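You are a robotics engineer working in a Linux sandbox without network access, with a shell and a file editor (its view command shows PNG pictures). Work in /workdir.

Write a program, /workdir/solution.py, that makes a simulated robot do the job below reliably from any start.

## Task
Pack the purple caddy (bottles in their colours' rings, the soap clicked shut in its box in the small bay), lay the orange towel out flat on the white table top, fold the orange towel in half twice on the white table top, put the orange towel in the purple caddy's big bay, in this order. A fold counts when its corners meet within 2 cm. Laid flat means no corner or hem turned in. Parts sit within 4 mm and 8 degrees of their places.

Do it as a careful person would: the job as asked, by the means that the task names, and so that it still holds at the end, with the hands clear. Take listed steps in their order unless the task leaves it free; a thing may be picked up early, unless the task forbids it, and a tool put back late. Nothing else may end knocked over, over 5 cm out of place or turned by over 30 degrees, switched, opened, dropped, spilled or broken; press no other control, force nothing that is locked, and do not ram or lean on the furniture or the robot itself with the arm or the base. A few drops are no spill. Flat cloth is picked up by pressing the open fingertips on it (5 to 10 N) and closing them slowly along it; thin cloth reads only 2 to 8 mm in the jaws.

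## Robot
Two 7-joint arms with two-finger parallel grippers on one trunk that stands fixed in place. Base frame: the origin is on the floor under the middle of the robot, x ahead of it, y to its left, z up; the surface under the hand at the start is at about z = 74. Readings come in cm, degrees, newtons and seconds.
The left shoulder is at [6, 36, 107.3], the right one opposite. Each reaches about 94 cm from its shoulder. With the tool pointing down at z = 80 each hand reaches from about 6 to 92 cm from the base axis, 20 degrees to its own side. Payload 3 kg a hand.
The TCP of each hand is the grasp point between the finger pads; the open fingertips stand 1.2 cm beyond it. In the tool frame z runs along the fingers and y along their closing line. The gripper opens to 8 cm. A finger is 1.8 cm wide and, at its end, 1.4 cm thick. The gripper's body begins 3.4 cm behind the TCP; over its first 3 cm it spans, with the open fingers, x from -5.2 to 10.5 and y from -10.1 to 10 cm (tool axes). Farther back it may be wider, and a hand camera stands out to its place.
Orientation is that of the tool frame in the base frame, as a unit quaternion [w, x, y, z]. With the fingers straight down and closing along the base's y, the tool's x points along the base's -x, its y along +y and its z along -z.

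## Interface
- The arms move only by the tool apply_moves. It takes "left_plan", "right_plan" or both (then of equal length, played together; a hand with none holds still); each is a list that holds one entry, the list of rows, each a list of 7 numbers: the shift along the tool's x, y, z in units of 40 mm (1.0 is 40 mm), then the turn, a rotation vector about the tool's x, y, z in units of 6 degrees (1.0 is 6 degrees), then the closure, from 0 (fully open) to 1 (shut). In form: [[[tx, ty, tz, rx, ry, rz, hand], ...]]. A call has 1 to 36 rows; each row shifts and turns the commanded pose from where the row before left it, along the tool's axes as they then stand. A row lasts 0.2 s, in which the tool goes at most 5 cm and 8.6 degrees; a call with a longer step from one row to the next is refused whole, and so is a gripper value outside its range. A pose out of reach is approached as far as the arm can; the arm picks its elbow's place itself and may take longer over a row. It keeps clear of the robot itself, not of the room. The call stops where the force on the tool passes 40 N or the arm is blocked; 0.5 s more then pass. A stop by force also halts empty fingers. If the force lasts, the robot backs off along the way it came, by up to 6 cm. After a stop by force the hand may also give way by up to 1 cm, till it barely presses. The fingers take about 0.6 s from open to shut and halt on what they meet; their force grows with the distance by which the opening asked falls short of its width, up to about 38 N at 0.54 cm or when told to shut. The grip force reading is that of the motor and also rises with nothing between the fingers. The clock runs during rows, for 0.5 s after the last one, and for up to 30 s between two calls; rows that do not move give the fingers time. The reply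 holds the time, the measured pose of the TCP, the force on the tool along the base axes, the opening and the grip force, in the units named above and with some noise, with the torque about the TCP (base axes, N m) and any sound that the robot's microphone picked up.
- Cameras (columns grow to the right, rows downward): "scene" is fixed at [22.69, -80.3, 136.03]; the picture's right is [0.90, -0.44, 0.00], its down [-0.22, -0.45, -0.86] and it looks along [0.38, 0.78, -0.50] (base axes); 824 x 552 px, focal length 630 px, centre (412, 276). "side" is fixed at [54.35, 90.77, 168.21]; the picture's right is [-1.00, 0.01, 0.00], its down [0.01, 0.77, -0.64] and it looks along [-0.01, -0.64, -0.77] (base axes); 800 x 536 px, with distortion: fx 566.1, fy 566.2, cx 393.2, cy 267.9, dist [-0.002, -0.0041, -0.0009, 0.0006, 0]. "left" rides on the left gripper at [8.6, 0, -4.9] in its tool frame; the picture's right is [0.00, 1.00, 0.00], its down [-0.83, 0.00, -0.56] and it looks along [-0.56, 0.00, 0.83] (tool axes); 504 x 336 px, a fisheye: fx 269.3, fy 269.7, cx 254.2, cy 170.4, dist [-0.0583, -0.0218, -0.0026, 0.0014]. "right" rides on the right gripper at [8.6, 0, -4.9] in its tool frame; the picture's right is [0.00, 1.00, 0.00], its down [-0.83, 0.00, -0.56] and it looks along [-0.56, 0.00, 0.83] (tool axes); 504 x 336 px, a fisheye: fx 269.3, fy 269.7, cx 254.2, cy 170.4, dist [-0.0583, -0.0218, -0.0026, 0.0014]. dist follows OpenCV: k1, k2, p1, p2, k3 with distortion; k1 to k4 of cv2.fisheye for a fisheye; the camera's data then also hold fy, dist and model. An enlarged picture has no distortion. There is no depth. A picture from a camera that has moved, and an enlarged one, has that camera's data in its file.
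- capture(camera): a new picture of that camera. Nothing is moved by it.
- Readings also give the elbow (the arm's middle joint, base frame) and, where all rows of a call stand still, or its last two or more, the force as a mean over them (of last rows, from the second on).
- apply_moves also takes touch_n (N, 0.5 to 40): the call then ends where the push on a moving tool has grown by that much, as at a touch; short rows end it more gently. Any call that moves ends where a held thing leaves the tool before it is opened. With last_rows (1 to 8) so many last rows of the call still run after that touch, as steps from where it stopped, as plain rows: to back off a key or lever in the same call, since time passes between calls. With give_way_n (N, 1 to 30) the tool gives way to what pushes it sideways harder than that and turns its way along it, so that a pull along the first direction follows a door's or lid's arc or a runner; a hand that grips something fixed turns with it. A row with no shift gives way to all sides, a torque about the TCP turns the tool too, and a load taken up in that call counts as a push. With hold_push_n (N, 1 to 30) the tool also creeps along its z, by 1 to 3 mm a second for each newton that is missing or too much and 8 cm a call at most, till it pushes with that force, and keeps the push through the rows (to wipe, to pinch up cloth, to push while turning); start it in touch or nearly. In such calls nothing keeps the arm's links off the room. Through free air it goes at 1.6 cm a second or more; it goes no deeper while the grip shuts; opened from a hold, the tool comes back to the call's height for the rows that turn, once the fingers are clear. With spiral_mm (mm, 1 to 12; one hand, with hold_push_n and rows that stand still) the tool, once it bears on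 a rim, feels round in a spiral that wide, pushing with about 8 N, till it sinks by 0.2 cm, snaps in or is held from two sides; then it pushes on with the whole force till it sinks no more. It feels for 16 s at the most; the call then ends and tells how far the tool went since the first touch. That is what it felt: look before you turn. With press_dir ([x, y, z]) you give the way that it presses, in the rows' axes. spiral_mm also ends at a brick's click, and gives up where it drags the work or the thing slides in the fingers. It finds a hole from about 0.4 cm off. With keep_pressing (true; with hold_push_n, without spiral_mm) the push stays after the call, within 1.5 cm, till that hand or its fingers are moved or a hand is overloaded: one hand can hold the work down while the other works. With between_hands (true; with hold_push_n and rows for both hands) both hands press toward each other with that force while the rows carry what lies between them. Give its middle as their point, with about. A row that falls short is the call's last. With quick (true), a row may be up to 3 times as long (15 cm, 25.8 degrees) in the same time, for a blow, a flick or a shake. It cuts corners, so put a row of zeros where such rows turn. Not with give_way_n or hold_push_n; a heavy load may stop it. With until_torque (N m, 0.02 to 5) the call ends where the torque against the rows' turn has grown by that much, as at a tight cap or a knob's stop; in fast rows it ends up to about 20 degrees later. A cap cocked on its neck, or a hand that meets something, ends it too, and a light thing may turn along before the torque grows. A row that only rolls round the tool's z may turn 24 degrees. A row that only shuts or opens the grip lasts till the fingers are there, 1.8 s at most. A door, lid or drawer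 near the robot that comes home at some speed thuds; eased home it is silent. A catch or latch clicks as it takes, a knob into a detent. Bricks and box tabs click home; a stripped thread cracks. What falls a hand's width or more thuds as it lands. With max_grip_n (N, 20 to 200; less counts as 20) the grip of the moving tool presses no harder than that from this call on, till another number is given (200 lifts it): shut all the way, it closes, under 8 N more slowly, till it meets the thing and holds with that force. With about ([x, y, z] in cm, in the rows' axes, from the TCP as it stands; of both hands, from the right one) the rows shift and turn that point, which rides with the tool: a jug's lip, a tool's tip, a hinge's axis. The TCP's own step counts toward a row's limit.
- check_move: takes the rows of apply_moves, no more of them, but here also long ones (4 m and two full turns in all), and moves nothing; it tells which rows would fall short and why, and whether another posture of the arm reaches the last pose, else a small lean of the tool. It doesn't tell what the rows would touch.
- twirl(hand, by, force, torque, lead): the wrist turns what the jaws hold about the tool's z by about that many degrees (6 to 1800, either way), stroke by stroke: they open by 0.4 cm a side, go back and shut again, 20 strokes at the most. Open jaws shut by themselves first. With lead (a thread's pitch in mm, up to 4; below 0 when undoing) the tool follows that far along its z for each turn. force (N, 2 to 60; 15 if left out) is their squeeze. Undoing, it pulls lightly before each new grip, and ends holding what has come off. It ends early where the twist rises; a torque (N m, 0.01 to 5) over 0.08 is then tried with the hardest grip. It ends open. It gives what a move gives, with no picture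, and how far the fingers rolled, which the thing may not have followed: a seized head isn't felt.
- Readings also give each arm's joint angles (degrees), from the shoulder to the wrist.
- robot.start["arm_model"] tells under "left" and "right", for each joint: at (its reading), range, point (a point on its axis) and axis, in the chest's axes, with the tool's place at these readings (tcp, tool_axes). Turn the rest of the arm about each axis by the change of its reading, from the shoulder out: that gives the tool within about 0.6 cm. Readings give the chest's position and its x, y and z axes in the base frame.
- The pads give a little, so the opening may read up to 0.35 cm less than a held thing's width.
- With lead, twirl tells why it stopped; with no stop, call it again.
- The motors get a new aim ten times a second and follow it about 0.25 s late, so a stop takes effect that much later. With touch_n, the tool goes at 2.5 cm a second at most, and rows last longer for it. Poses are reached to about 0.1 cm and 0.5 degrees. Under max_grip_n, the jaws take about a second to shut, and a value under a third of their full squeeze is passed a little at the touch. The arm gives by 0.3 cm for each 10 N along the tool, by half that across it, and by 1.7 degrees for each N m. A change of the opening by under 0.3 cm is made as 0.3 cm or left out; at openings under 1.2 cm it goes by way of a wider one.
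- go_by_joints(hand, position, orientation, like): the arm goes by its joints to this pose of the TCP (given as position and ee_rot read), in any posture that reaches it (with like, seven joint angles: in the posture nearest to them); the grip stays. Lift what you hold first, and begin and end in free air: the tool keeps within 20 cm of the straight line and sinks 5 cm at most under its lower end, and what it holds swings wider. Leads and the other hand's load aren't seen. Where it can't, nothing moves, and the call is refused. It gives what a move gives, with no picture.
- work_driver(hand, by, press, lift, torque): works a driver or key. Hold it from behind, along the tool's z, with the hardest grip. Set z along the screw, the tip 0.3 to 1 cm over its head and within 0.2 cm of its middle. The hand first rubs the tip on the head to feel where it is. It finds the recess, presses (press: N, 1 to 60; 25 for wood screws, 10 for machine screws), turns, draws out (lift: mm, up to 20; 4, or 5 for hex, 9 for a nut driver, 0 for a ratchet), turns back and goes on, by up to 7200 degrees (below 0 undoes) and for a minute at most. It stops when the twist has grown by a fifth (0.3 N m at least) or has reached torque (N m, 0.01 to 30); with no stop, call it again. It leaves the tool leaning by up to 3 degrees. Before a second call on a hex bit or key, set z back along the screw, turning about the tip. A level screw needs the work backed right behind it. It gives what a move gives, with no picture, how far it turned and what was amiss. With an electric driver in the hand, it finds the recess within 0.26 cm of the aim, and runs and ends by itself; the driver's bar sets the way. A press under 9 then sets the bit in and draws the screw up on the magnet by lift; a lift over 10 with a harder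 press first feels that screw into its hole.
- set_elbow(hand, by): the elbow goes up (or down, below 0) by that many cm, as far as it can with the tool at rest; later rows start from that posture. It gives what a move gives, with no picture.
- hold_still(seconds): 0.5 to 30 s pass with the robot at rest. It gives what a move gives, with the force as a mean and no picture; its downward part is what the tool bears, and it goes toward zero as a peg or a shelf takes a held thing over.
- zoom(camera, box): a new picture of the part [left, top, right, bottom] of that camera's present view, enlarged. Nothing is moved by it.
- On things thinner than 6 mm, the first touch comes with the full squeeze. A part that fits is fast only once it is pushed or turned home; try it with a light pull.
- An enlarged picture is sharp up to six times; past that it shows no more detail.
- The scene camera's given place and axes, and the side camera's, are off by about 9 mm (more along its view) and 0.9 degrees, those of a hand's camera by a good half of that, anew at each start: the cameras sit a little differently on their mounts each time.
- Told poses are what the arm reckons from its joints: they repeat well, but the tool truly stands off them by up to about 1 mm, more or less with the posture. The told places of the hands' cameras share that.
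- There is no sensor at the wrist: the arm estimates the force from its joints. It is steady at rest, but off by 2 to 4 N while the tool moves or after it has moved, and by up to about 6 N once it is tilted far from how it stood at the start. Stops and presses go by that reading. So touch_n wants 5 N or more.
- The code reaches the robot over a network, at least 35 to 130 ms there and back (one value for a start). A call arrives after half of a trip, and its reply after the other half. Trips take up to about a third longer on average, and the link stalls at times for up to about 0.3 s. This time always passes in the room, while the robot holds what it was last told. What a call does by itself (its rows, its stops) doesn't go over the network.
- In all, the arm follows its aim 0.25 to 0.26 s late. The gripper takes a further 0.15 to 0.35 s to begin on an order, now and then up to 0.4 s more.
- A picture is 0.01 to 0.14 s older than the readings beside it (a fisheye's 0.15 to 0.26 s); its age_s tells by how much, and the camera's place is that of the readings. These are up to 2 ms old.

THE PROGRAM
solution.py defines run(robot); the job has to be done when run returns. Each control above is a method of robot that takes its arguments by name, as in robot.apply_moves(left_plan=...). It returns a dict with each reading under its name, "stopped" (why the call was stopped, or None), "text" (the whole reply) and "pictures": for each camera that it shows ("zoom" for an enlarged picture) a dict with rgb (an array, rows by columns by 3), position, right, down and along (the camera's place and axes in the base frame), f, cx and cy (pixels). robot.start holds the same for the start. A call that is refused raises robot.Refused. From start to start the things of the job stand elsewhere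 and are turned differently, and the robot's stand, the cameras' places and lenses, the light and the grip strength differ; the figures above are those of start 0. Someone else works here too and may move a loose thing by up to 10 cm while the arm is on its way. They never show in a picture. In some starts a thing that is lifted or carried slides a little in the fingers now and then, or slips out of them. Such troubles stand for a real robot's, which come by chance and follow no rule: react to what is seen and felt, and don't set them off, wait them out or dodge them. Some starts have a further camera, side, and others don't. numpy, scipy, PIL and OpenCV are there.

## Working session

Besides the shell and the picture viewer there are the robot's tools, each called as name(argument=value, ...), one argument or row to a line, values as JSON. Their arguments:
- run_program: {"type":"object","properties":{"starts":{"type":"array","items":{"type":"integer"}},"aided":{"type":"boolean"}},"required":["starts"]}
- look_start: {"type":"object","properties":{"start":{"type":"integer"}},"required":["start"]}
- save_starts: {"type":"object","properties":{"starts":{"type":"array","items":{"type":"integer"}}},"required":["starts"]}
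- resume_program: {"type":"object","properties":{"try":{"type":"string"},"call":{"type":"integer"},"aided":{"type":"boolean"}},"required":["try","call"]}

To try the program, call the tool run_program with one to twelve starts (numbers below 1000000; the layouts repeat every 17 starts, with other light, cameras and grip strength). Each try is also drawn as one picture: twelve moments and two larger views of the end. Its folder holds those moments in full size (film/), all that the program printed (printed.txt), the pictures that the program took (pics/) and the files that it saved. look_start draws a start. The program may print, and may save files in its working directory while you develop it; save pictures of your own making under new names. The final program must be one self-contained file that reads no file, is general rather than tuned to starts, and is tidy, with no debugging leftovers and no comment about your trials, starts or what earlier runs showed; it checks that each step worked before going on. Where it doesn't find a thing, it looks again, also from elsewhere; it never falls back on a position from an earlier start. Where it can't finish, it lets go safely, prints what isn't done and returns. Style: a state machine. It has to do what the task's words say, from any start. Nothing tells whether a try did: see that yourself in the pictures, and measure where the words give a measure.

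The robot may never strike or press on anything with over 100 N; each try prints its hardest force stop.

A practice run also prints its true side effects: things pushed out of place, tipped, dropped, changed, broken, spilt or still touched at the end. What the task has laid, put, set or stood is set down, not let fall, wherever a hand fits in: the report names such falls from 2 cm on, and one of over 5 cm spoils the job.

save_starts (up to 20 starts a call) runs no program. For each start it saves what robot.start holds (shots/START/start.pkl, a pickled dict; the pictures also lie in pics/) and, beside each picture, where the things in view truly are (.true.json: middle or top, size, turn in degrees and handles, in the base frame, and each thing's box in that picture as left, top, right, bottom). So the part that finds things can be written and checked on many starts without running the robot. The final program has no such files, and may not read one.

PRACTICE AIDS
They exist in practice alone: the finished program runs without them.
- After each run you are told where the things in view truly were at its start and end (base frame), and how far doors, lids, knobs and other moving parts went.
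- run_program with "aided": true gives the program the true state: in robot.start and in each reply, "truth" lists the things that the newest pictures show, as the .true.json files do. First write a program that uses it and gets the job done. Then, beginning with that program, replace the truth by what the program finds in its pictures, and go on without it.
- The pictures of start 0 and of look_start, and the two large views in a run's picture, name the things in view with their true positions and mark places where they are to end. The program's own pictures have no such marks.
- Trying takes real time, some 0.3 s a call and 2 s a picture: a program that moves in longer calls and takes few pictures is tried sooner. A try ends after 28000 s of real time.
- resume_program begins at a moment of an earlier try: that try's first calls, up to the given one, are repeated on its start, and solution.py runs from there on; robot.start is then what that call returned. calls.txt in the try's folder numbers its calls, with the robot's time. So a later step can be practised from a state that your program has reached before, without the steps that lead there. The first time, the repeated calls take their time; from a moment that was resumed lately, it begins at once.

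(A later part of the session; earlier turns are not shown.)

```bash
cd /workdir; cat dev/towel.py
```

```text
# ----------------------------------------------------------- handling cloth

PINCH_OPENING = 6.5
TOUCH_Z = CLOTH_Z + TIP       # the TCP's height with the fingertips on one layer
HOVER_Z = 89.0
TWO_HAND_HANG, ONE_HAND_HANG = 110.0, 126.0      # heights at which the towel hangs free
TRAILING = ((0.0, ONE_HAND_HANG), (18.0, 116.0), (44.0, 89.0))          # way and height of a hand that draws it along
SETTING_DOWN = ((4.0, ONE_HAND_HANG), (6.0, 108.0), (35.0, 81.0))


class Fingers:
    """Looking at the towel, pinching it and letting go of it."""

    def __init__(self, rig, world, hands):
        self.rig, self.world, self.hands = rig, world, hands
        self.holding = []             # the hands that hold the towel, the older grip first
        self.deeper = 0.0             # how much further in the next scoop begins

    @property
    def site(self):
        """Where the middle of the spread towel's near hem is to lie."""
        world = self.world
        return np.array([max(world.low[0] + 4.0, 41.0), (world.caddy.points[:, 1].max() + world.high[1]) / 2 + 1.0])

    def lookout(self, hand, place=None):
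        """A pose from which the hand's camera has this place, or its side of the site, right under it."""
        place = self.site + [TOWEL_WIDTH / 2, 18.0 * SIDE[hand]] if place is None else place
        pose = Pose(at(place, 118.0), 0.0, np.array([-17.0, 0.0]))
        return pose.moved(unit(at(SHOULDER[hand] - pose.p, 0.0)) * max(3.0 - reach_margin(hand, pose), 0.0))

    def aside(self, hand):
        """Where a hand waits while the other one works."""
        return Pose(np.array([32.0, SIDE[hand] * max(SIDE[hand] * self.site[1] + 34.0, 42.0), 108.0]), -45.0 * SIDE[hand])

    def travel(self, goals):
        """Brings the hands to these poses together."""
        rig, hands = self.rig, self.hands
        for hand in goals:
            if hands.parked(hand):
                rig.go({hand: GATE[hand]})
        rig.go({hand: hands.route(hand, goal) for hand, goal in goals.items()})
        for hand in goals:
            rig.untwist(hand, 15.0)

    def look(self, hand, z=CLOTH_Z):
        cloth = Cloth(self.rig.look(hand), self.world.low, self.world.high, z)
        show(self.rig, [cloth], 'over' if self.rig.aim[hand].p[2] > 110 else 'close')  # DBG
        return cloth

    def overview(self, z=CLOTH_Z):
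        """The towel from above: from over the site, or else from over the caddy."""
        for goals in ({hand: self.lookout(hand) for hand in HANDS}, {"right": self.lookout("right", self.world.caddy.p)}):
            self.travel(goals)
            cloths = [cloth for cloth in (self.look(hand, z) for hand in goals) if cloth.share > 0.0]
            if any(cloth.whole for cloth in cloths):
                break
        if not cloths:
            raise Setback("the towel is not to be seen")
        return max(cloths, key=lambda cloth: (cloth.whole, -norm(cloth.chart.view.p[:2] - cloth.border.mean(axis=0))))

    def pose_at(self, hand, xy, yaw, opening=PINCH_OPENING, z=TOUCH_Z):
        """The pose for a pinch there, leaned about the closing line where the reach needs it; None if there is none."""
        obstacles = self.world.obstacles()
        for angle in (0.0, 10.0, -10.0, 20.0, -20.0, 30.0, -30.0):
            pose = unwound(hand, Pose(at(xy, z), yaw, angle * direction(yaw)))
            if (min(reach_margin(hand, pose), reach_margin(hand, pose.at_height(FREE_Z))) > 0.7
                    and obstacles.clearance(hand_points(pose, opening)) > 0.3):
                return pose
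        return None

    def feel_down(self, hand, force, sink=0.0):
        """Lowers the fingertips on to the cloth, but never quite on to the bare table."""
        rig = self.rig
        floor = rig.aim[hand].raised(TABLE_Z + 0.2 - hand_points(rig.pose(hand), rig.opening[hand])[:, 2].min())
        rig.move({hand: floor}, 0.35, touch_n=force)
        if sink:
            rig.move({hand: floor.at_height(max(rig.aim[hand].p[2] - sink, floor.p[2]))})

    def press(self, poses, opening, sink):
        rig = self.rig
        rig.opening.update({hand: opening for hand in poses})
        rig.go({hand: pose.raised(4.0) for hand, pose in poses.items()})
        for hand in poses:
            self.feel_down(hand, 7.0, sink)
        st(rig, 'pressed', poses)  # DBG

    def pinch(self, poses, opening=PINCH_OPENING, sink=0.25):
        """Presses the open fingertips on the cloth and shuts them slowly along it."""
        self.press(poses, opening, sink)
        self.holding += list(poses)
        for rows in (6, 2):
            self.rig.grip({hand: 0.0 for hand in poses}, rows)
        st(self.rig, 'pinched', poses)  # DBG
        self.check_hold()

    def scoop(self, hand, end, inward, rise, jaws, sink=0.05):
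        """Takes all the layers of a folded end. The inner fingertip stands on them, so high over the table, while the
        outer one starts at `end`, on the table, and pushes them against it. If the jaws then read less than they should,
        a layer is missing; if more, the layers are bunched. The end is put back, and the next try begins further in or out."""
        rig, end = self.rig, end + self.deeper * inward

        def pose(opening):
            lean = min(np.degrees(np.arcsin(rise / (opening + FINGER))), 25.0)
            (cos, sin), heel = direction(lean), at(end + (FULL_OPENING - opening - FINGER) * inward, TABLE_Z - sink)
            return Pose(heel + (opening / 2 + FINGER) * at(cos * inward, sin) - TIP * at(sin * inward, -cos),
                        wrap(heading(inward) + 90.0, 180.0), lean * inward)
        openings = np.linspace(FULL_OPENING, jaws[0] + 0.15, 17)
        poses = [pose(opening) for opening in openings]
        if self.world.obstacles().clearance(np.vstack([hand_points(pose, 1.0) for pose in poses])) < 0.0:
            raise Setback("there is no room at the towel's end")
        rig.opening[hand] = FULL_OPENING
        rig.go({hand: poses[0].raised(3.0)})
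        rig.go({hand: poses[0]}, 0.4)
        st(rig, f'pressed {poses[0].p}', [hand])  # DBG
        towel_now(rig, 'before')  # DBG
        self.holding.append(hand)
        rig.glide(hand, poses[1:], openings[1:])
        rig.grip({hand: 0.0})
        st(rig, 'pinched', [hand])  # DBG
        width = rig.width(hand)
        if not jaws[0] < width < jaws[1]:
            rig.glide(hand, poses[::-1], openings[::-1])
            self.holding = []
            self.deeper = np.clip(self.deeper + 0.35 * np.sign(np.mean(jaws) - width), -1.0, 1.0)
            raise Setback(f"the jaws read {width:.2f} cm round the towel's end")
        self.deeper = 0.0

    def check_hold(self, least=0.12):
        for hand in self.holding:
            if self.rig.width(hand) < least:
                raise Setback(f"the {hand} hand has no hold of the towel")

    def carry(self, stations, step=3.0):
        """Leads the hands with the towel through these stations, each a pose for every hand that moves."""
        self.rig.go({hand: [station[hand] for station in stations] for hand in stations[0]}, step)
        self.check_hold()

    def open(self, hands, opening=PINCH_OPENING, rows=4):
        self.rig.grip({hand: opening for hand in hands}, rows)
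        self.rig.grip({hand: opening for hand in hands})
        self.holding = [hand for hand in self.holding if hand not in hands]

    def lift_off(self, hands):
        rig = self.rig
        rig.go({hand: rig.aim[hand].at_height(max(rig.aim[hand].p[2], FREE_Z)) for hand in hands}, 2.0)
        rig.opening.update({hand: FULL_OPENING for hand in hands})

    def release(self, hands):
        """Sets the fingertips down, opens them along the cloth and draws them up."""
        for hand in hands:
            self.feel_down(hand, 6.0)
        st(self.rig, 'set down', hands)  # DBG
        self.open(hands)
        self.lift_off(hands)

    def draw(self, stations):
        """Lets the towel hang from the one hand that holds it and draws it across the site; returns where from and which way."""
        rig, hand = self.rig, self.holding[0]
        start, way = self.site + [0.0, -7.0 - 9.0 * SIDE[hand]], unit([26.0, 36.0 * SIDE[hand]])
        path = [leaned_out(hand, at(start + far * way, z), heading(-way)) for far, z in stations]
        self.travel({OTHER[hand]: self.aside(OTHER[hand])})
        self.carry([{hand: rig.aim[hand].at_height(max(rig.aim[hand].p[2], 104.0))}, {hand: path[0]}])
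        rig.untwist(hand, 15.0)
        rig.wait(1.0)
        self.carry([{hand: pose} for pose in path[1:]], 2.0)
        return start, way

    def drop_older_grip(self):
        self.open(self.holding[:1], FULL_OPENING, 1)

    def set_down(self):
        """Draws the towel out on the site and lets go of it; returns where that was."""
        if len(self.holding) > 1:
            self.drop_older_grip()
        hand = self.holding[0]
        self.draw(SETTING_DOWN)
        self.release([hand])
        return self.rig.aim[hand].p[:2]

    def take_anywhere(self, cloth, z=TOUCH_Z):
        """Pinches the towel as near its middle as a hand can get; returns that hand."""
        middle = cloth.border.mean(axis=0)
        for xy in sorted(cloth.chart.xy[cloth.mask][::97], key=lambda xy: norm(xy - middle)):
            for hand, yaw in ((hand, yaw) for hand in reversed(HANDS) for yaw in (0.0, 90.0, -90.0, 180.0)):
                pose = self.pose_at(hand, xy, yaw, z=z)
                if pose is not None:
                    self.travel({OTHER[hand]: self.aside(OTHER[hand])})
                    self.travel({hand: pose.at_height(FREE_Z)})
                    self.pinch({hand: pose})
                    return hand
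        raise Setback("the towel can't be reached")

    def forget_lost(self):
        """Opens and lifts the hands that have no hold."""
        rig = self.rig
        for hand in HANDS:
            if hand not in self.holding or rig.width(hand) < 0.12:
                self.open([hand])
                self.lift_off([hand])


PINCH_DEPTH = 4.0             # how far in from a tip the fingers take it
HEM_GAPS = (33.0, 41.0)       # so far apart are hands that hold the ends of a long hem
DIAGONAL_GAP = 45.5           # and from this far they hold opposite corners
HEM_DROP, DIAGONAL_DROP = 25.0, 21.5             # how far the towel hangs down from these lines
LEAST_SPAN = 28.0             # the hands need so much room between them
BUNCH = 1.1                   # jaws that read more hold several parts of the towel, which then does not unfold


class Spreading:
    """Lays the towel out. What hangs lowest is a corner, and trails flat when it is drawn over the table.
    So the hands take turns till they hold opposite corners, and from there get to the ends of a long hem."""

    def __init__(self, rig, world, fingers):
        self.rig, self.world, self.fingers = rig, world, fingers
        self.way = None               # with a long hem in the hands: toward which side it is laid
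        self.clean = {}               # hand: whether it holds one layer of a flat corner
        self.bunch = None             # where a grip was given up that led nowhere
        self.by_hem = False           # whether the last spreading began with a hem

    def pose_for(self, hand, tip, turns=(0.0,)):
        poses = (self.fingers.pose_at(hand, tip.p + PINCH_DEPTH * tip.inward, heading(tip.inward) + spin) for spin in turns)
        return next((pose for pose in poses if pose is not None), None)

    def sight(self, hand, tip, reach=4.5):
        """The tip as the hand sees it from close by."""
        cloth = self.fingers.look(hand)
        near = [other for other in cloth.tips() if norm(other.p - tip.p) < reach]
        if not near and cloth.gap(tip.p) > 2.5:
            raise Setback("the towel is not where it was")
        return min(near, key=lambda other: norm(other.p - tip.p) + 30.0 * other.fill, default=tip)

    def take(self, tips, turns=(0.0,)):
        """Looks at each tip from close by and pinches it."""
        self.fingers.travel({hand: self.pose_for(hand, tip, turns).at_height(FREE_Z) for hand, tip in tips.items()})
        seen = {hand: self.sight(hand, tip) for hand, tip in tips.items()}
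        self.fingers.pinch({hand: self.pose_for(hand, seen[hand], turns) or self.pose_for(hand, tip, turns)
                            for hand, tip in tips.items()})
        self.clean.update({hand: tip.flat and self.rig.width(hand) < 0.65 for hand, tip in seen.items()})
        log('   grips', self.clean, [tip.fill for tip in seen.values()])  # DBG

    def free_hem(self, cloth):
        """The ends of a long hem that lies straight and open, for the left and the right hand; None if there is none."""
        corners = [tip for tip in cloth.tips() if tip.flat]
        hems = []
        for left, right in ((a, b) for a in corners for b in corners if a.p[1] - b.p[1] > 15.0):
            along, length = unit(right.p - left.p), norm(right.p - left.p)
            square = all(0.4 < cosine < 0.92 for cosine in (left.inward @ along, -right.inward @ along))
            bow = max(cloth.gap(left.p + s * length * along) for s in np.linspace(0.1, 0.9, 9))
            if 39.0 < length < 48.0 and square and bow < 4.0 and self.pose_for("left", left) and self.pose_for("right", right):
                hems.append((bow - length, {"left": left, "right": right}))
        return min(hems, key=lambda hem: hem[0])[1] if hems else None

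    def begin(self, cloth):
        """Takes a long hem if the towel lies nearly open, or else the tip that is most like a corner, or else its middle."""
        fingers, hem = self.fingers, self.free_hem(cloth) if cloth.share > 0.7 and not self.by_hem else None
        shunned = cloth.border.mean(axis=0) if self.bunch is None else self.bunch
        self.way, self.clean, self.bunch, self.by_hem = None, dict.fromkeys(HANDS, False), None, hem is not None
        log('   tips', [(tip.p, tip.fill) for tip in cloth.tips()], 'hem', hem and [t.p for t in hem.values()])  # DBG
        if hem is not None:
            self.take(hem)
            self.way = -np.sign(hem["left"].inward[0] + hem["right"].inward[0])
            return

        def doubt(option):
            hand, tip = option
            strain = abs(norm(tip.p - SHOULDER[hand][:2]) - 55.0)
            return tip.fill + 0.2 * (tip.fill < 0.19) - 0.007 * norm(tip.p - shunned) + 0.001 * strain
        turns = (0.0, 180.0)
        options = [(hand, tip) for tip in cloth.tips() for hand in HANDS if self.pose_for(hand, tip, turns)]
        if not options:
            fingers.take_anywhere(cloth)
        for tries_left in (2, 1, 0) if options else ():
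            hand, tip = min(options, key=doubt)
            options = [option for option in options if norm(option[1].p - tip.p) > 8.0]
            fingers.travel({OTHER[hand]: fingers.aside(OTHER[hand])})
            self.take({hand: tip}, turns)
            if self.rig.width(hand) < BUNCH or not (options and tries_left):
                return
< truncated lines 282-326 >
...Z + height, gap)
                    for far, height in ((-17.0, drop + 8.0), (-19.0, drop + 3.0), (-5.0, drop - 6.0), (10.5, 3.1))]
        self.fingers.carry(stations[:2], 2.0)
        self.rig.wait(1.5)
        self.fingers.carry(stations[2:], 2.0)
        st(self.rig, 'laid')  # DBG

    def lay_flaps(self, way, free):
        """Lays the towel from opposite corners and lets go with one hand; returns what that hand sees of it."""
        self.lay(way, DIAGONAL_DROP)
        self.fingers.release([free])
        self.fingers.travel({free: self.fingers.lookout(free)})
        cloth = self.fingers.look(free)
        log('   flaps', OTHER[free], way, cloth.slant(), [(tip.p, tip.fill, norm(tip.p - self.rig.aim[OTHER[free]].p[:2])) for tip in cloth.tips()])  # DBG
        return cloth, [tip for tip in cloth.tips() if self.pose_for(free, tip)]

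    def change_corner(self):
        """From opposite corners the towel is laid as two flaps, one on the other. The better grip stays. The flap with
        its long hem in that grip has to be on top, which its stripes tell; the other hand goes to that flap's corner."""
        rig, way = self.rig, 1.0
        free, keeper = sorted(self.fingers.holding, key=self.clean.get)
        cloth, tips = self.lay_flaps(way, free)
        if tips and cloth.slant() * SIDE[keeper] > 0.0:
            self.take({free: max(tips, key=lambda tip: SIDE[free] * tip.p[1])})
            way = -1.0
            cloth, tips = self.lay_flaps(way, free)
        kept = rig.aim[keeper].p[:2]
        tips = [tip for tip in tips if way * (kept - tip.p)[0] > 10.0 and 31.0 < norm(tip.p - kept) < 46.0 and tip.fill < 0.37]
        if tips and cloth.slant() * SIDE[keeper] * way < 0.0:
            self.take({free: tips[0]})
            self.way = -way

    def step(self):
        """The next move with the towel in the hands."""
        fingers = self.fingers
        if len(fingers.holding) == 1:
            return self.trail()
        gap = self.stretch(self.way or 1.0)
        if self.way is not None and HEM_GAPS[0] < gap < HEM_GAPS[1]:
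            self.lay(self.way, HEM_DROP)
            fingers.release(HANDS)
        elif self.way is None and gap >= DIAGONAL_GAP:
            self.change_corner()
        else:
            fingers.drop_older_grip()

    def draw_hem(self, corners, way, x):
        """Presses a fingertip on each end of the far or the near hem and draws it taut, to lie along this x."""
        rig, fingers, inset = self.rig, self.fingers, 2.5
        goals = self.abreast(x - way * inset, TOUCH_Z, TOWEL_LENGTH - 2.0 * inset)
        guesses = {hand: Tip(corner, unit([-way, -SIDE[hand]]), 0.25) for hand, corner in corners.items()}

        def over(hand, tip):
            pose = leaned_out(hand, at(tip.p + inset * np.sqrt(2.0) * tip.inward, TOUCH_Z), goals[hand].yaw, 1.0)
            return replace(pose, lean=max(pose.lean, goals[hand].lean, key=norm))
        fingers.travel({hand: over(hand, tip).at_height(HOVER_Z) for hand, tip in guesses.items()})
        fingers.press({hand: over(hand, self.sight(hand, tip, 11.0)) for hand, tip in guesses.items()}, 0.0, 0.1)
        rig.move({hand: replace(rig.aim[hand], p=at(goals[hand].p, rig.aim[hand].p[2])) for hand in HANDS}, 0.7)
        st(rig, 'drawn')  # DBG
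        fingers.lift_off(HANDS)

    def smooth(self, sheet):
        """Draws the waves out of the open towel, by its far hem and then by its near hem, and leaves it on the site."""
        site, corners = self.fingers.site[0], {hand: sheet.near(hand) for hand in HANDS}
        near = max(site + 1.5, max(corner[0] for corner in corners.values())) + 1.0
        if near < site + 6.0:
            self.draw_hem({hand: sheet.far(hand) for hand in HANDS}, 1.0, near + TOWEL_WIDTH)
            corners = {hand: np.array([near, corner[1]]) for hand, corner in corners.items()}
        self.draw_hem(corners, -1.0, site)


HEM_GRIP, SIDE_GRIP = 2.5, 3.0                 # how far in from the far hem and from its ends it is pinched
PINCH_DRAG = 2.7                               # that pinch draws the whole towel this far along
FLAPS = (5.75, 6.7)                            # in each fold the hem comes to lie this far beyond the fingers
STAGGER, STEP = 0.5, 0.9                       # the first fold is made so much to the right, which leaves this step at the left:
TOP_SHORT = 0.7                                # the second pushes the inner layer out, and its top is to end so much before that
TOP_PLAY = (-1.0, 2.0)                         # or within these bounds
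TWO_LAYERS, FOUR_LAYERS = (0.6, 1.6), (1.27, 1.7)                          # what the jaws read round a scooped end
TURNING_OVER = ((17.0, 13.0), (9.0, 9.0), (3.0, 3.0), (0.0, 0.0))          # the way left and the height, in the second fold
UNROLLING = ((3.5, 0.5), (9.0, 1.5))           # way and rise of the opened fingers that sweep the hem flat
STOWING = ((20.0, 28.0), (20.0, 20.0), (18.0, 18.5), (1.5, 3.0), (0.0, 0.0))          # the way left and the height, in the bay
STOWED_GRIP = np.array([6.5, 1.0, 3.0])        # where the fingers end, from the middle of the big bay's floor
PACKET_SIZES = ((16.5, 10.5), (26.0, 17.0))    # least and greatest length and width of the folded towel's orange


class Folding:
    """Folds the flat towel, far hem on to near hem and then left end on to right end, and puts it in the caddy."""

    def __init__(self, rig, world, fingers):
        self.rig, self.world, self.fingers = rig, world, fingers
        self.bordered = False         # whether the end that comes on top has the pale border
        self.short = 0.0              # how far the layers under it stand out

    def sight_corner(self, hand, guess, outwards):
        """The corner near this place as the hand sees it from close by."""
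        corner = self.fingers.look(hand).corner(guess, np.array(outwards))
        log('   corner', hand, guess, corner)  # DBG
        true_corners(self.rig, '')  # DBG
        if corner is None or norm(corner - guess) > 3.0:
            raise Setback("the towel is not where it was")
        return corner

    def sight_end(self, hand, guess, outward, ahead, bordered, z):
        """The near corner of a folded end's top layer, which lies at height z, as the hand sees it from over its stripe."""
        self.fingers.travel({hand: leaned_out(hand, at(guess - 11.0 * outward + 4.0 * ahead, HOVER_Z + 1.0), heading(ahead))})
        corner = self.fingers.look(hand, z).end(guess, outward, ahead, bordered)
        log('   end', hand, guess, corner, bordered)  # DBG
        true_corners(self.rig, '')  # DBG
        if corner is None or norm(corner - guess) > 4.0:
            raise Setback("the towel's end is not where it should be")
        return corner

    def unroll(self, hands, way):
        """Lets go of a hem that has been turned over, and sweeps it flat."""
        rig = self.rig
        st(rig, 'turned over', hands)  # DBG
        towel_now(rig, 'over')  # DBG
        self.fingers.open(hands, 4.0, 1)
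        rig.go({hand: [leaned_out(hand, rig.aim[hand].p + at(far * way, rise), rig.aim[hand].yaw, 1.0) for far, rise in UNROLLING]
                for hand in hands}, 0.4)
        log('   swept', [rig.aim[h].lean for h in hands])  # DBG
        self.fingers.lift_off(hands)
        towel_now(rig, 'swept')  # DBG

    def first(self, sheet):
        """Both hands bring the far hem over; halfway they look where the near one has got to."""
        rig, fingers, way = self.rig, self.fingers, -sheet.ahead
        sides = {hand: SIDE[hand] * sheet.left for hand in HANDS}

        def grip(hand, corner):
            pose = fingers.pose_at(hand, corner + HEM_GRIP * way - SIDE_GRIP * sides[hand], heading(-sides[hand]))
            if pose is None:
                raise Setback("the towel's hem is out of reach")
            return pose

        def bow(shares, meets):
            ends = {hand: at(meets[hand] - FLAPS[0] * way - SIDE_GRIP * sides[hand] - STAGGER * sheet.left, TOUCH_Z + 1.2)
                    for hand in HANDS}
            return [{hand: start.moved((ends[hand] - start.p) * (1.0 - np.cos(np.pi * s)) / 2 + UP * 6.0 * np.sin(np.pi * s))
                     for hand, start in starts.items()} for s in shares]
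        fingers.travel({hand: grip(hand, sheet.far(hand)).at_height(HOVER_Z) for hand in HANDS})
        fingers.pinch({hand: grip(hand, self.sight_corner(hand, sheet.far(hand), (-way, sides[hand]))) for hand in HANDS}, sink=0.6)
        fingers.check_hold(0.37)
        starts, meets = dict(rig.aim), {hand: sheet.near(hand) - PINCH_DRAG * way for hand in HANDS}
        fingers.carry(bow(np.linspace(0.1, 0.5, 5), meets), 2.0)
        meets = {hand: self.sight_corner(hand, meets[hand], (way, sides[hand])) for hand in HANDS}
        stations = bow(np.linspace(0.6, 1.0, 5), meets)
        fingers.carry(stations, 2.0)
        for hand, pose in stations[-1].items():
            rig.settle(hand, pose)
        self.unroll(HANDS, way)

    def second(self, cloth):
        """One hand brings the left end over, and then looks whether it has met the right one."""
        rig, fingers, hand, sheet = self.rig, self.fingers, "left", cloth.sheet()
        way, ahead, self.bordered = -sheet.left, sheet.ahead, cloth.bordered(sheet.left)
        fingers.travel({"right": fingers.aside("right")})
        right = self.sight_end(hand, sheet.near("right"), way, ahead, not self.bordered, CLOTH_Z + 0.7)
        left = self.sight_end(hand, sheet.near("left"), -way, ahead, self.bordered, CLOTH_Z + 0.7)
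        fingers.scoop(hand, left - (STEP + 0.45) * way + TOWEL_WIDTH / 4 * ahead, way, 0.6, TWO_LAYERS)
        goal = at(right - (FLAPS[1] + TOP_SHORT) * way + TOWEL_WIDTH / 4 * ahead, TOUCH_Z + 2.25)
        far = (goal - rig.aim[hand].p)[:2] @ way
        path = [leaned_out(hand, goal + at(-left_over * way, height), heading(ahead), 1.0)
                for left_over, height in ((far - 2.0, 1.0), (far - 10.0, 9.0)) + TURNING_OVER]
        fingers.carry([{hand: pose} for pose in path], 2.0)
        rig.settle(hand, path[-1])
        self.unroll([hand], way)
        self.brush(hand, right + 1.8 * ahead, way)
        top = self.sight_end(hand, right - TOP_SHORT * way, way, ahead, self.bordered, CLOTH_Z + 2.0)
        self.short = (right - top) @ way
        log('   short', self.short, 'aside', (right - top) @ ahead)  # DBG
        if not TOP_PLAY[0] < self.short < TOP_PLAY[1]:
            raise Setback("the towel's corners do not meet")

    def brush(self, hand, end, way):
        """Strokes the shut fingertips close over the top layer, which may have stayed curled back, out to its end."""
        rig = self.rig
        stroke = [leaned_out(hand, at(end + far * way, TOUCH_Z + 2.6), rig.aim[hand].yaw, 1.0) for far in (-12.0, 3.0)]
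        rig.opening[hand] = 0.0
        rig.go({hand: [stroke[0].at_height(FREE_Z), stroke[0]]}, 3.0)
        rig.go({hand: stroke[1]}, 0.6)
        self.fingers.lift_off([hand])

    def stow(self, sheet):
        """Lifts the folded towel by its open end and draws it lengthways into the big bay, its closed end trailing."""
        rig, fingers, caddy, hand = self.rig, self.fingers, self.world.caddy, "right"
        way = direction(wrap(caddy.yaw, 180.0))
        fingers.travel({"left": fingers.aside("left")})
        top = self.sight_end(hand, sheet.near("right"), -sheet.left, sheet.ahead, self.bordered, CLOTH_Z + 2.0)
        fingers.scoop(hand, top - (max(self.short, 0.0) + 0.15) * sheet.left + 6.3 * sheet.ahead, sheet.left, 1.3, FOUR_LAYERS)
        goal = caddy.place(BIG_BAY) + turn_z(heading(way)) @ STOWED_GRIP
        goal = replace(leaned_out(hand, goal + at(3.5 * way, 0.0), heading(way) + 90.0, 1.0), p=goal)
        path = [goal.moved(at(-left_over * way, height)) for left_over, height in STOWING]
        peeled = Pose(rig.aim[hand].p + at(16.0 * sheet.left, 20.0), heading(sheet.ahead))
        fingers.carry([{hand: pose} for pose in (peeled, peeled.at_height(path[0].p[2]))], 2.5)
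        self.check_hanging(hand)
        fingers.carry([{hand: path[0]}], 2.5)
        rig.wait(1.0)
        st(rig, 'over the bay', [hand])  # DBG
        fingers.carry([{hand: pose} for pose in path[1:-1]], 1.5)
        rig.move({hand: path[-1]}, 0.4, touch_n=6.0)
        st(rig, 'in the bay', [hand])  # DBG
        towel_now(rig, 'down')  # DBG
        fingers.check_hold()
        spread = np.linspace(0.0, FULL_OPENING - rig.width(hand), 11)[1:]
        rig.glide(hand, [rig.aim[hand].moved(-goal.R[:, 1] * more / 2) for more in spread], rig.width(hand) + spread)
        fingers.holding = []
        fingers.lift_off([hand])

    def check_hanging(self, hand):
        """The other hand looks under the lifted towel: a layer that has slipped out of the grip reaches down to the table."""
        grip, watch = self.rig.aim[hand].p, self.fingers.aside(OTHER[hand]).at_height(118.0)
        self.rig.go({OTHER[hand]: replace(watch, yaw=heading(grip - watch.p))})
        upright = np.array([[1.0, 0.0, 0.0], UP, [0.0, -1.0, 0.0]])
        chart = Chart(self.rig.look(OTHER[hand]), [-10.0, 0.0], [10.0, 30.0], 0.2, at(grip, TABLE_Z), upright)
        cv2.imwrite('hang%d.png' % _SHOWN[0], (chart.rgb // np.where(chart.seen, 1, 2)[..., None]).clip(0, 255).astype(np.uint8).transpose(1, 0, 2)[::-1, :, ::-1])  # DBG
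        lowest = chart.xy[chart.mask("orange", 0.6), 1].min(initial=np.inf)
        log('   hangs down to', lowest, chart.seen.mean())  # DBG
        if lowest < 7.0:
            raise Setback("a layer of the towel has slipped out of the grip")

    def view_of_bay(self):
        fingers = self.fingers
        fingers.travel({"left": fingers.aside("left")})
        fingers.travel({"right": fingers.lookout("right", self.world.caddy.place(BIG_BAY))})
        return fingers.look("right", CLOTH_Z + 1.8)

    def in_bay(self, cloth):
        """The towel's orange as places along and across the big bay, from its middle."""
        caddy = self.world.caddy
        return (cloth.chart.xy[cloth.orange] - caddy.place(BIG_BAY)[:2]) @ caddy.R[:2, :2]

    def on_caddy(self, cloth):
        return (abs(self.in_bay(cloth)) < BIG_BAY_SIZE / 2 + 1.0).all(axis=1).mean() > 0.4

    def check_stowed(self):
        cloth = self.view_of_bay()
        if not cloth.whole or cloth.share < 0.1:
            raise Setback("the towel is not to be seen in the big bay")
        ends = np.percentile(self.in_bay(cloth), [0.5, 99.5], axis=0)
        size = ends[1] - ends[0]
        log('   stowed', ends, size, cloth.share)  # DBG
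        true_corners(self.rig, 'stowed')  # DBG
        if (abs(ends) > BIG_BAY_SIZE / 2 + 0.5).any() or (size < PACKET_SIZES[0]).any() or (size > PACKET_SIZES[1]).any():
            raise Setback("the towel does not lie folded in the big bay")

    def retrieve(self):
        """Takes the towel out of the caddy, or off it, and sets it down on the site."""
        self.fingers.take_anywhere(self.view_of_bay(), TOUCH_Z + 1.6)
        self.fingers.set_down()
```

```bash
cd /workdir; cat dev/job.py; cat dev/dbg.py
```

```text
# -------------------------------------------------------- the state machine

class State(Enum):
    """Each state has its method in Job, which does the step, checks it and returns the next state."""
    LOOK_ROUND = auto()
    PACK_BOTTLE = auto()
    PACK_SOAP = auto()
    PUT_LID_ON = auto()
    CLICK_LID = auto()
    PACK_BOX = auto()
    CHECK_CADDY = auto()
    REVIEW_TABLE = auto()
    JUDGE_TOWEL = auto()
    RETRIEVE = auto()
    SPREAD = auto()
    SMOOTH = auto()
    FOLD = auto()
    STOW = auto()
    CHECK_BAY = auto()
    REGAIN_TOWEL = auto()
    GIVE_UP = auto()
    LET_GO = auto()
    END = auto()


MOST_SETBACKS, MOST_STEPS = 20, 140
MOST_SETBACKS, MOST_STEPS = 14, 75  # DBG
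BOX_TOLERANCES = (0.28, 0.35, 0.45)          # for the first setting down of the soap box, the second, and later ones


class Job:
    def __init__(self, robot):
        self.rig, self.world = Rig(robot), World()
        self.hands = Hands(self.rig, self.world)
        self.survey = Survey(self.rig, self.world, self.hands)
        self.packing = Packing(self.rig, self.world, self.hands)
        self.fingers = Fingers(self.rig, self.world, self.hands)
        self.spreading = Spreading(self.rig, self.world, self.fingers)
        self.folding = Folding(self.rig, self.world, self.fingers)
        self.surveyed = self.clicked = self.packed = self.flat = self.stowed = False
        self.box_tries = self.smoothings = self.folds = self.misses = 0
        self.cloth = None             # the towel as it was last judged

    def run(self, state=State.LOOK_ROUND):
        steps = setbacks = 0
        while state is not State.END:
            if (steps > MOST_STEPS or setbacks > MOST_SETBACKS) and state is not State.LET_GO:
                state = State.GIVE_UP
            steps += 1
            log('STATE', state.name, self.rig.state['time_s'])  # DBG
            try:
                state = getattr(self, state.name.lower())()
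            except Exception as setback:        # whatever it was, the hands must not be left as they are
                print(f"{state.name}: {setback}")
                st(self.rig, 'SETBACK ' + repr(setback))  # DBG
                if not isinstance(setback, Setback): log('SETBACK', __import__('traceback').format_exc())  # DBG
                setbacks += 1
                state = self.after_setback(state)
        self.report()

    def after_setback(self, state):
        if state in (State.GIVE_UP, State.LET_GO):
            return State.LET_GO if state is State.GIVE_UP else State.END
        if not self.packed:
            return State.REVIEW_TABLE if self.surveyed else State.LOOK_ROUND
        return State.REGAIN_TOWEL

    def look_round(self):
        self.survey.first_look()
        self.surveyed = True
        return self.next_to_pack()

    def next_to_pack(self):
        loose = self.world.loose
        steps = ((State.PACK_BOTTLE, any(bottle.name in loose for bottle in BOTTLES)), (State.PACK_SOAP, SOAP.name in loose),
                 (State.PUT_LID_ON, LID.name in loose), (State.CLICK_LID, not self.clicked), (State.PACK_BOX, BOX.name in loose))
        return next((state for state, due in steps if due), State.CHECK_CADDY)

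    def pack_bottle(self):
        self.packing.bottle(next(bottle for bottle in BOTTLES if bottle.name in self.world.loose))
        return self.next_to_pack()

    def pack_soap(self):
        self.packing.soap()
        return self.next_to_pack()

    def put_lid_on(self):
        self.packing.lid()
        return self.next_to_pack()

    def click_lid(self):
        self.packing.click()
        self.clicked = True
        return self.next_to_pack()

    def pack_box(self):
        self.packing.box()
        self.box_tries += 1
        return State.CHECK_CADDY

    def check_caddy(self):
        tolerance = BOX_TOLERANCES[min(self.box_tries, len(BOX_TOLERANCES)) - 1]
        self.packing.check(self.survey.inspect_caddy(), tolerance)
        if self.world.loose:
            return self.next_to_pack()
        self.packed, self.world.towel = True, []
        log('PACKED')  # DBG
        _pickle.dump((self.rig.mounts, self.world.low, self.world.high, self.world.caddy.p, self.world.caddy.yaw, self.world.rings), open('world.pkl', 'wb'))  # DBG
        return State.JUDGE_TOWEL

    def review_table(self):
        for hand in HANDS:
            self.hands.let_go(hand)
        self.survey.review()
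        return self.next_to_pack()

    def judge_towel(self):
        """Looks at how the towel lies, which is the check of the step before, and goes on from there."""
        cloth = self.cloth = self.fingers.overview(CLOTH_Z + 0.5 * self.folds)
        on_table = not self.folding.on_caddy(cloth)
        if on_table and self.folds == 2 and cloth.lies_as(TOWEL_WIDTH / 2, TOWEL_LENGTH / 2, [1.5, 3.5], [1.8, 1.6], 2.5):
            return State.STOW
        if on_table and self.folds == 1 and cloth.lies_as(TOWEL_WIDTH / 2, TOWEL_LENGTH, [1.5, 2.0], [0.4, 1.8], 2.5):
            return State.FOLD
        self.folds = 0
        self.flat = (self.smoothings > 0 and cloth.share > 0.95
                     and cloth.lies_as(TOWEL_WIDTH, TOWEL_LENGTH, [1.2, 1.2], [2.0, 2.0], 1.3))
        if self.flat:
            return State.FOLD
        if cloth.share > 0.75 and cloth.lies_as(TOWEL_WIDTH, TOWEL_LENGTH, [8.0, 8.0], [3.0, 3.0], 3.0) and self.smoothings < 3:
            return State.SMOOTH
        self.smoothings = 0
        return State.SPREAD if on_table else State.RETRIEVE

    def retrieve(self):
        self.folding.retrieve()
        return State.JUDGE_TOWEL

    def spread(self):
        if self.fingers.holding:
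            self.spreading.step()
        else:
            self.spreading.begin(self.cloth)
        self.misses = 0
        return State.SPREAD if self.fingers.holding else State.JUDGE_TOWEL

    def smooth(self):
        self.smoothings += 1
        self.spreading.smooth(self.cloth.sheet())
        return State.JUDGE_TOWEL

    def fold(self):
        if self.folds:
            self.folding.second(self.cloth)
        else:
            self.folding.first(self.cloth.sheet())
        self.folds += 1
        return State.JUDGE_TOWEL

    def stow(self):
        self.folding.stow(self.cloth.sheet())
        return State.CHECK_BAY

    def check_bay(self):
        self.folding.check_stowed()
        self.stowed = True
        return State.END

    def regain_towel(self):
        """The spreading gets a second go with any grip that is left; a towel that was being folded or carried is set down."""
        fingers = self.fingers
        self.misses += 1
        fingers.forget_lost()
        if fingers.holding and self.flat:
            fingers.release(list(fingers.holding))
        elif fingers.holding and self.misses > 1:
            self.spreading.abandon()
        return State.SPREAD if fingers.holding else State.JUDGE_TOWEL

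    def give_up(self):
        if self.packed:
            self.fingers.forget_lost()
        if self.fingers.holding:
            self.fingers.set_down()
        for hand in HANDS:
            self.hands.let_go(hand)
        return State.END

    def let_go(self):
        """What could not be brought to a better place is set down where the hands are."""
        full = self.fingers.holding + list(self.hands.loads)
        if full:
            self.fingers.release(full)
        return State.END

    def report(self):
        steps = {"packing the caddy": self.packed, "laying the towel flat": self.flat,
                 "folding it twice": self.folds == 2, "putting it in the big bay": self.stowed}
        undone = [step for step, done in steps.items() if not done]
        print("Not done: " + ", ".join(undone) + "." if undone else "The job is done.")


def run(robot):
    Job(robot).run()

# ---- development helpers
import time as _time, pickle as _pickle
_T0 = _time.time()
def log(*a):
    print('[%4.0f]' % (_time.time() - _T0), *[_r(x) for x in a], flush=True, file=_LOG)
_LOG = open('log.txt', 'a') if __name__ != 'lib' else None
def _r(x):
    if isinstance(x, np.ndarray): return np.round(x, 2).tolist()
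    if isinstance(x, (list, tuple)): return [_r(y) for y in x]
    return round(float(x), 2) if isinstance(x, (float, np.floating)) else x
def truth(rig, cam='scene'):
    r = rig.robot.capture(camera=cam)
    return {t['name']: t for t in r.get('truth', [])}
def st(rig, tag, hands=HANDS):
    log(tag, rig.state['time_s'], *[f"{h[0]} {rig.state[h+'_position']} F{rig.state[h+'_force']} w{rig.width(h)} J{np.round(rig.state[h+'_joint angles']).astype(int).tolist()}" for h in hands], rig.sounds, rig.state.get('stopped') and rig.state['stopped'][:90])
_NAMES = {'red bottle': 'rinse bottle', 'green bottle': 'shampoo bottle', 'soap': 'soap bar', 'soap box': 'soap box', 'lid': 'soap box lid', 'caddy': 'bath caddy'}
def true_of(rig, name):
    return {t['name']: t for t in rig.state.get('truth') or []}.get(_NAMES.get(name, name))
def report(rig, thing, tag):
    t = thing and true_of(rig, thing.name)
    if not t: return
    c = thing.place(UP * t['size'][2] / 2)
    log('   error', thing.name, tag, c - t['centre'], 'yaw', 0. if thing.round else wrap(thing.yaw - t['yaw'] - 90 * (thing.name == 'caddy'), 180.), 'true tilt', t.get('tilt'), 'at', t['centre'])
_SHOWN = [0]
def show(rig, cloths, tag):
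    t = true_of(rig, 'orange towel')
    ims = []
    for c in cloths:
        ch = c.chart
        im = (ch.rgb * 1.1).clip(0, 255).astype(np.uint8) // np.where(ch.seen, 1, 2).astype(np.uint8)[..., None]
        im = np.ascontiguousarray(im)
        cv2.drawContours(im, cv2.findContours(c.mask.astype(np.uint8), cv2.RETR_LIST, 1)[0], -1, (0, 0, 0), 1)
        px = lambda xy: tuple(int(v) for v in ((np.asarray(xy) - ch.low) / ch.cell)[::-1])
        for tip in c.tips(): cv2.line(im, px(tip.p), px(tip.p + 4 * tip.inward), (0, 0, 255), 2)
        for k, p in enumerate(t['own_corners'] if t else []):
            cv2.circle(im, px(ch.cast(np.array([p], float))[0]), 5, [(255, 0, 0), (0, 200, 0), (0, 160, 255), (255, 0, 255)][k], 2)
        ims.append(im[::-1, ::-1])
    _SHOWN[0] += 1
    cv2.imwrite('t%02d_%s.png' % (_SHOWN[0], tag), np.hstack(ims)[..., ::-1])
    if tag == 'over':
        c = list(cloths)[0]; s = c.sheet()
        log('  cloth', _SHOWN[0], 'share', c.share, 'whole', c.whole, 'sides', s.sides, 'gaps', [c.gap(p) for p in s.corners], 'corners', s.corners,
            'TRUE', t and (t.get('lies_open'), t['top_z'], t['own_corners']))
def true_corners(rig, tag):
    t = true_of(rig, 'orange towel')
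    if t: log('   TRUE', tag, t['own_corners'], t.get('lies_open'), t['top_z'])
def towel_now(rig, tag):
    if not rig.robot.start.get('truth'): return
    t = truth(rig).get('orange towel')
    if t: log('   NOW', tag, t['own_corners'], t['top_z'])
```

```bash
cd /workdir; sed -n 278,330p dev/towel.py; cat dev/world.py
```

```text
            fingers.travel({OTHER[hand]: fingers.aside(OTHER[hand])})
            self.take({hand: tip}, turns)
            if self.rig.width(hand) < BUNCH or not (options and tries_left):
                return
            fingers.open([hand])
            fingers.lift_off([hand])

    def abandon(self):
        """Sets the towel down, to be taken by another tip."""
        self.bunch = self.fingers.set_down()

    def trail(self):
        """Draws the towel over the table with one hand and takes the trailing corner with the other."""
        fingers, holder, self.way = self.fingers, self.fingers.holding[0], None
        free, (start, way) = OTHER[holder], fingers.draw(TRAILING)
        fingers.travel({free: Pose(at(start - 2.0 * way, 100.0), heading(way))})
        tips = sorted(fingers.look(free).tips(), key=lambda tip: tip.p @ way + 20.0 * tip.fill)
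        spans = [(self.rig.aim[holder].p[:2] - tip.p) @ way for tip in tips]
        log('   trailing', [(tip.p, tip.fill) for tip in tips], spans)  # DBG
        for tip, span in zip(tips, spans):
            if span > max(LEAST_SPAN, spans[0] - 5.0) and self.pose_for(free, tip):
                return self.take({free: tip})
        self.abandon()

    def abreast(self, x, z, gap):
        """Both hands over the site, facing each other."""
        y = self.fingers.site[1]
        return {hand: leaned_out(hand, [x, y + SIDE[hand] * gap / 2, z], -90.0 * SIDE[hand], 1.0) for hand in HANDS}

    def gap(self):
        return norm(self.rig.aim["left"].p - self.rig.aim["right"].p)

    def stretch(self, way):
        """Lifts the towel to where its laying begins and draws it taut; returns how far the hands are apart then."""
        rig, fingers = self.rig, self.fingers
        x = fingers.site[0] + TOWEL_WIDTH / 2 - way * 16.0
        lifted = {hand: rig.aim[hand].raised(8.0).moved(1.5 * unit(rig.aim[OTHER[hand]].p - rig.aim[hand].p)) for hand in HANDS}
        fingers.carry([lifted, self.abreast(x, TWO_HAND_HANG, np.clip(self.gap() - 5.0, 20.0, 32.0))])
        for hand in HANDS:
            rig.untwist(hand, 12.0)
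        rig.move(self.abreast(x, TWO_HAND_HANG, DIAGONAL_GAP + 1.5), 0.5, touch_n=6.0)
        st(rig, f'stretched {self.gap():.1f}')  # DBG
        fingers.check_hold()
        return self.gap()

    def lay(self, way, drop):
        """Draws the hanging towel on to the site, away from the robot or toward it, on a slope that keeps its corners out."""
        middle, gap = self.fingers.site[0] + TOWEL_WIDTH / 2, min(self.gap() - 1.0, 44.0)
        stations = [self.abreast(middle + way * far, TABLE_Z + height, gap)
                    for far, height in ((-17.0, drop + 8.0), (-19.0, drop + 3.0), (-5.0, drop - 6.0), (10.5, 3.1))]
        self.fingers.carry(stations[:2], 2.0)
        self.rig.wait(1.5)
        self.fingers.carry(stations[2:], 2.0)


# --------------------------------------------------------------- the table

HANDY = np.array([48.0, 0.0, TABLE_Z])       # both hands reach this part of the table with ease


class World:
    """Where the table and the things on it were last seen."""

    def __init__(self):
        self.low, self.high = np.array([15.0, -90.0]), np.array([115.0, 90.0])
        self.caddy = None
        self.rings = {}               # colour: place in the caddy
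        self.loose = {}               # name: thing that is not in its place yet
        self.packed = {}              # name: thing that is in the caddy
        self.towel = []               # clouds of points round the towel

    def goal(self, thing):
        """The thing as it is to stand in the end."""
        if thing.round:
            return thing.standing(self.caddy.place(self.rings[thing.colour]), 0.0)
        if thing.name == BOX.name:
            return thing.standing(self.caddy.place(SMALL_BAY), self.caddy.yaw + 90.0)
        box = self.loose[BOX.name]
        return thing.standing(box.place(UP * (SOAP_SEAT if thing.name == SOAP.name else LID_SEAT)), box.yaw)

    def things(self, *but):
        every = list(self.loose.values()) + [self.goal(thing) for thing in self.packed.values()]
        return [thing for thing in every if thing.name not in but]

    def lookalikes(self, thing):
        """What else has this thing's colour and is not right under or over it."""
        rings = [Thing("ring", colour, RING, p=self.caddy.place(place)) for colour, place in self.rings.items()]
        return [other for other in self.things(thing.name) + rings
                if other.colour == thing.colour and norm((other.centre - thing.centre)[:2]) > 2.0]

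    def obstacles(self, *but):
        clouds = [self.caddy.place(part) for part in CADDY_PARTS]
        for thing in self.things(*but):
            clouds += [thing.points] if thing.cap is None else [thing.points, thing.place(thing.cap)]
        return Obstacles(clouds + self.towel, self.high[1])

    def grid(self, cell):
        """Places all over the table, and how far each is from its edge."""
        x, y = (np.arange(low + cell, high - cell, cell) for low, high in zip(self.low, self.high))
        places = lattice(x, y).reshape(len(x), len(y), 2)
        return places, np.minimum(places - self.low, self.high - places).min(axis=2)

    def free_spots(self, thing, near):
        """Places on the table with room round them, those close to `near` first."""
        places, inside = self.grid(3.0)
        spots = places[inside > 7.0]
        gaps = self.obstacles(thing.name).beside(spots).min(axis=1).clip(max=10.0)
        cost = np.linalg.norm(spots - near[:2], axis=1) - 3.0 * gaps
        return [at(spots[k], TABLE_Z) for k in np.argsort(cost) if gaps[k] > thing.size[0] / 2 + 2.0]

    def low_way(self, hand, thing, start, end):
        """A way for a carried thing that keeps off the table's edge and goes round what it would have to pass over."""
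        places, inside = self.grid(2.0)
        ground = self.obstacles().ground(places.reshape(-1, 2), thing.size[0] / 2 + 2.5).reshape(inside.shape)
        spokes = places - SHOULDER[hand][:2]
        radius, across = np.linalg.norm(spokes, axis=2), -SIDE[hand] * np.degrees(np.arctan2(spokes[..., 1], spokes[..., 0]))
        strain = np.maximum.reduce([radius - 74.0, 29.0 - radius, across - 64.0, 0.0 * radius])
        return cheapest_way(places, 0.8 * (ground - TABLE_Z) + 0.3 * (8.0 - inside).clip(0.0) + 3.0 * strain, start, end)

    def transfer(self, thing, goal):
        """The next step toward the goal: all the way, or to a stop from where a hand can go on. None if there is none."""
        if not thing.upright:
            return self.righting(thing)
        into_box = thing.name in (SOAP.name, LID.name)
        round_thing, round_goal = self.obstacles(thing.name), self.obstacles(thing.name, BOX.name * into_box)
        direct = best_transfer(thing, goal, round_thing, round_goal, PITCHES[:5])
        if direct is not None and direct.score > 0.5:
            return direct
        options = [] if direct is None else [(direct.score + 1.0, direct)]
        for spot in self.free_spots(thing, HANDY)[:24:2]:
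            for yaw in (0.0,) if thing.round else (0.0, 90.0, 45.0, 135.0):
                stop = thing.standing(spot, yaw)
                second = best_transfer(stop, goal, round_thing, round_goal, PITCHES[:3])
                first = second and best_transfer(thing, stop, round_thing, round_thing)
                if first and norm(spot - thing.p) + abs(wrap(yaw - thing.yaw, 180.0)) * (not thing.round) > 5.0:
                    options.append((min(first.score, second.score) + 0.1 * (first.score + second.score), first))
            if options and max(score for score, _ in options) > 3.0:
                break
        return max(options, key=lambda option: option[0])[1] if options else None

    def can_take(self, thing):
        obstacles = self.obstacles(thing.name)
        return any(best_hold(hand, thing, pitch, PLAY_TO_TAKE, obstacles)[0] > 0.0
                   for hand in HANDS for pitch in (0.0, -20.0, 20.0))

    def righting(self, thing):
        """The step that stands a fallen thing up, or that first lays a bottle where there is room for that."""
        obstacles = self.obstacles(thing.name)
        spots = self.free_spots(thing, (thing.centre + 2.0 * HANDY) / 3.0)[:120:4]
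        stops = [(thing.standing(spot, thing.yaw), RIGHTING_PITCHES) for spot in spots]
        if thing.round:
            stops += [(thing.lying(spot + UP * thing.size[0] / 2, yaw), (-90.0, 90.0))
                      for spot in spots[:6] for yaw in (180.0, 90.0, -90.0)]
        ways = (best_transfer(thing, stop, obstacles, obstacles, pitches) for stop, pitches in stops)
        return next((way for way in ways if way is not None and way.score > 0.5), None)

    def follow(self, view, name, reach, load=None):
        """Looks for a loose thing within reach of its last place and notes the new one; None if it is not seen."""
        thing = self.loose[name]
        hiders = self.lookalikes(thing) + ([load] if load else [])
        allowed = 0.27 if thing.p[2] > TABLE_Z + 0.3 else 0.17          # its colour shines on the walls of a bay
        for span in sorted({2.0, reach}):
            for outline in outlines(view, thing, span, hiders)[:2]:
                found, misfit = fitted(thing, [outline])
                if norm(found.p - thing.p) > 1.0 or misfit > 0.08:
                    found, misfit = min((found, misfit), fitted_any_way_round(found, [outline]), key=lambda fit: fit[1])
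                log('   follow', name, 'whole', outline.whole, 'misfit', misfit, 'moved', found.p - thing.p)  # DBG
                if misfit < allowed and outline.whole > (0.3 if norm(found.p - thing.p) < 1.0 else 0.9):
                    self.loose[name] = found
                    return found
        return None

    def off_place(self, thing, views, witnesses=1):
        """How far the thing is from its goal, where so many views have to show it. A ring leaves no play."""
        goal = self.goal(thing)
        log('   shown', thing.name, [shown_share(view, goal) for view in views])  # DBG
        if np.mean(sorted(shown_share(view, goal) for view in views)[-witnesses:]) < 0.72:
            return np.inf
        if thing.round:
            return 0.0
        seen = [outline for view in views for outline in outlines(view, goal, 2.0, self.lookalikes(goal))[:1]]
        found, misfit = fitted(goal, seen) if seen else (goal, np.inf)
        log('   placed', thing.name, [len(o.normals) for o in seen], misfit, found.p - goal.p, wrap(found.yaw - goal.yaw))  # DBG
        return np.inf if misfit > 0.25 or abs(wrap(found.yaw - goal.yaw, 180.0)) > 6.0 else norm(found.p - goal.p)
```

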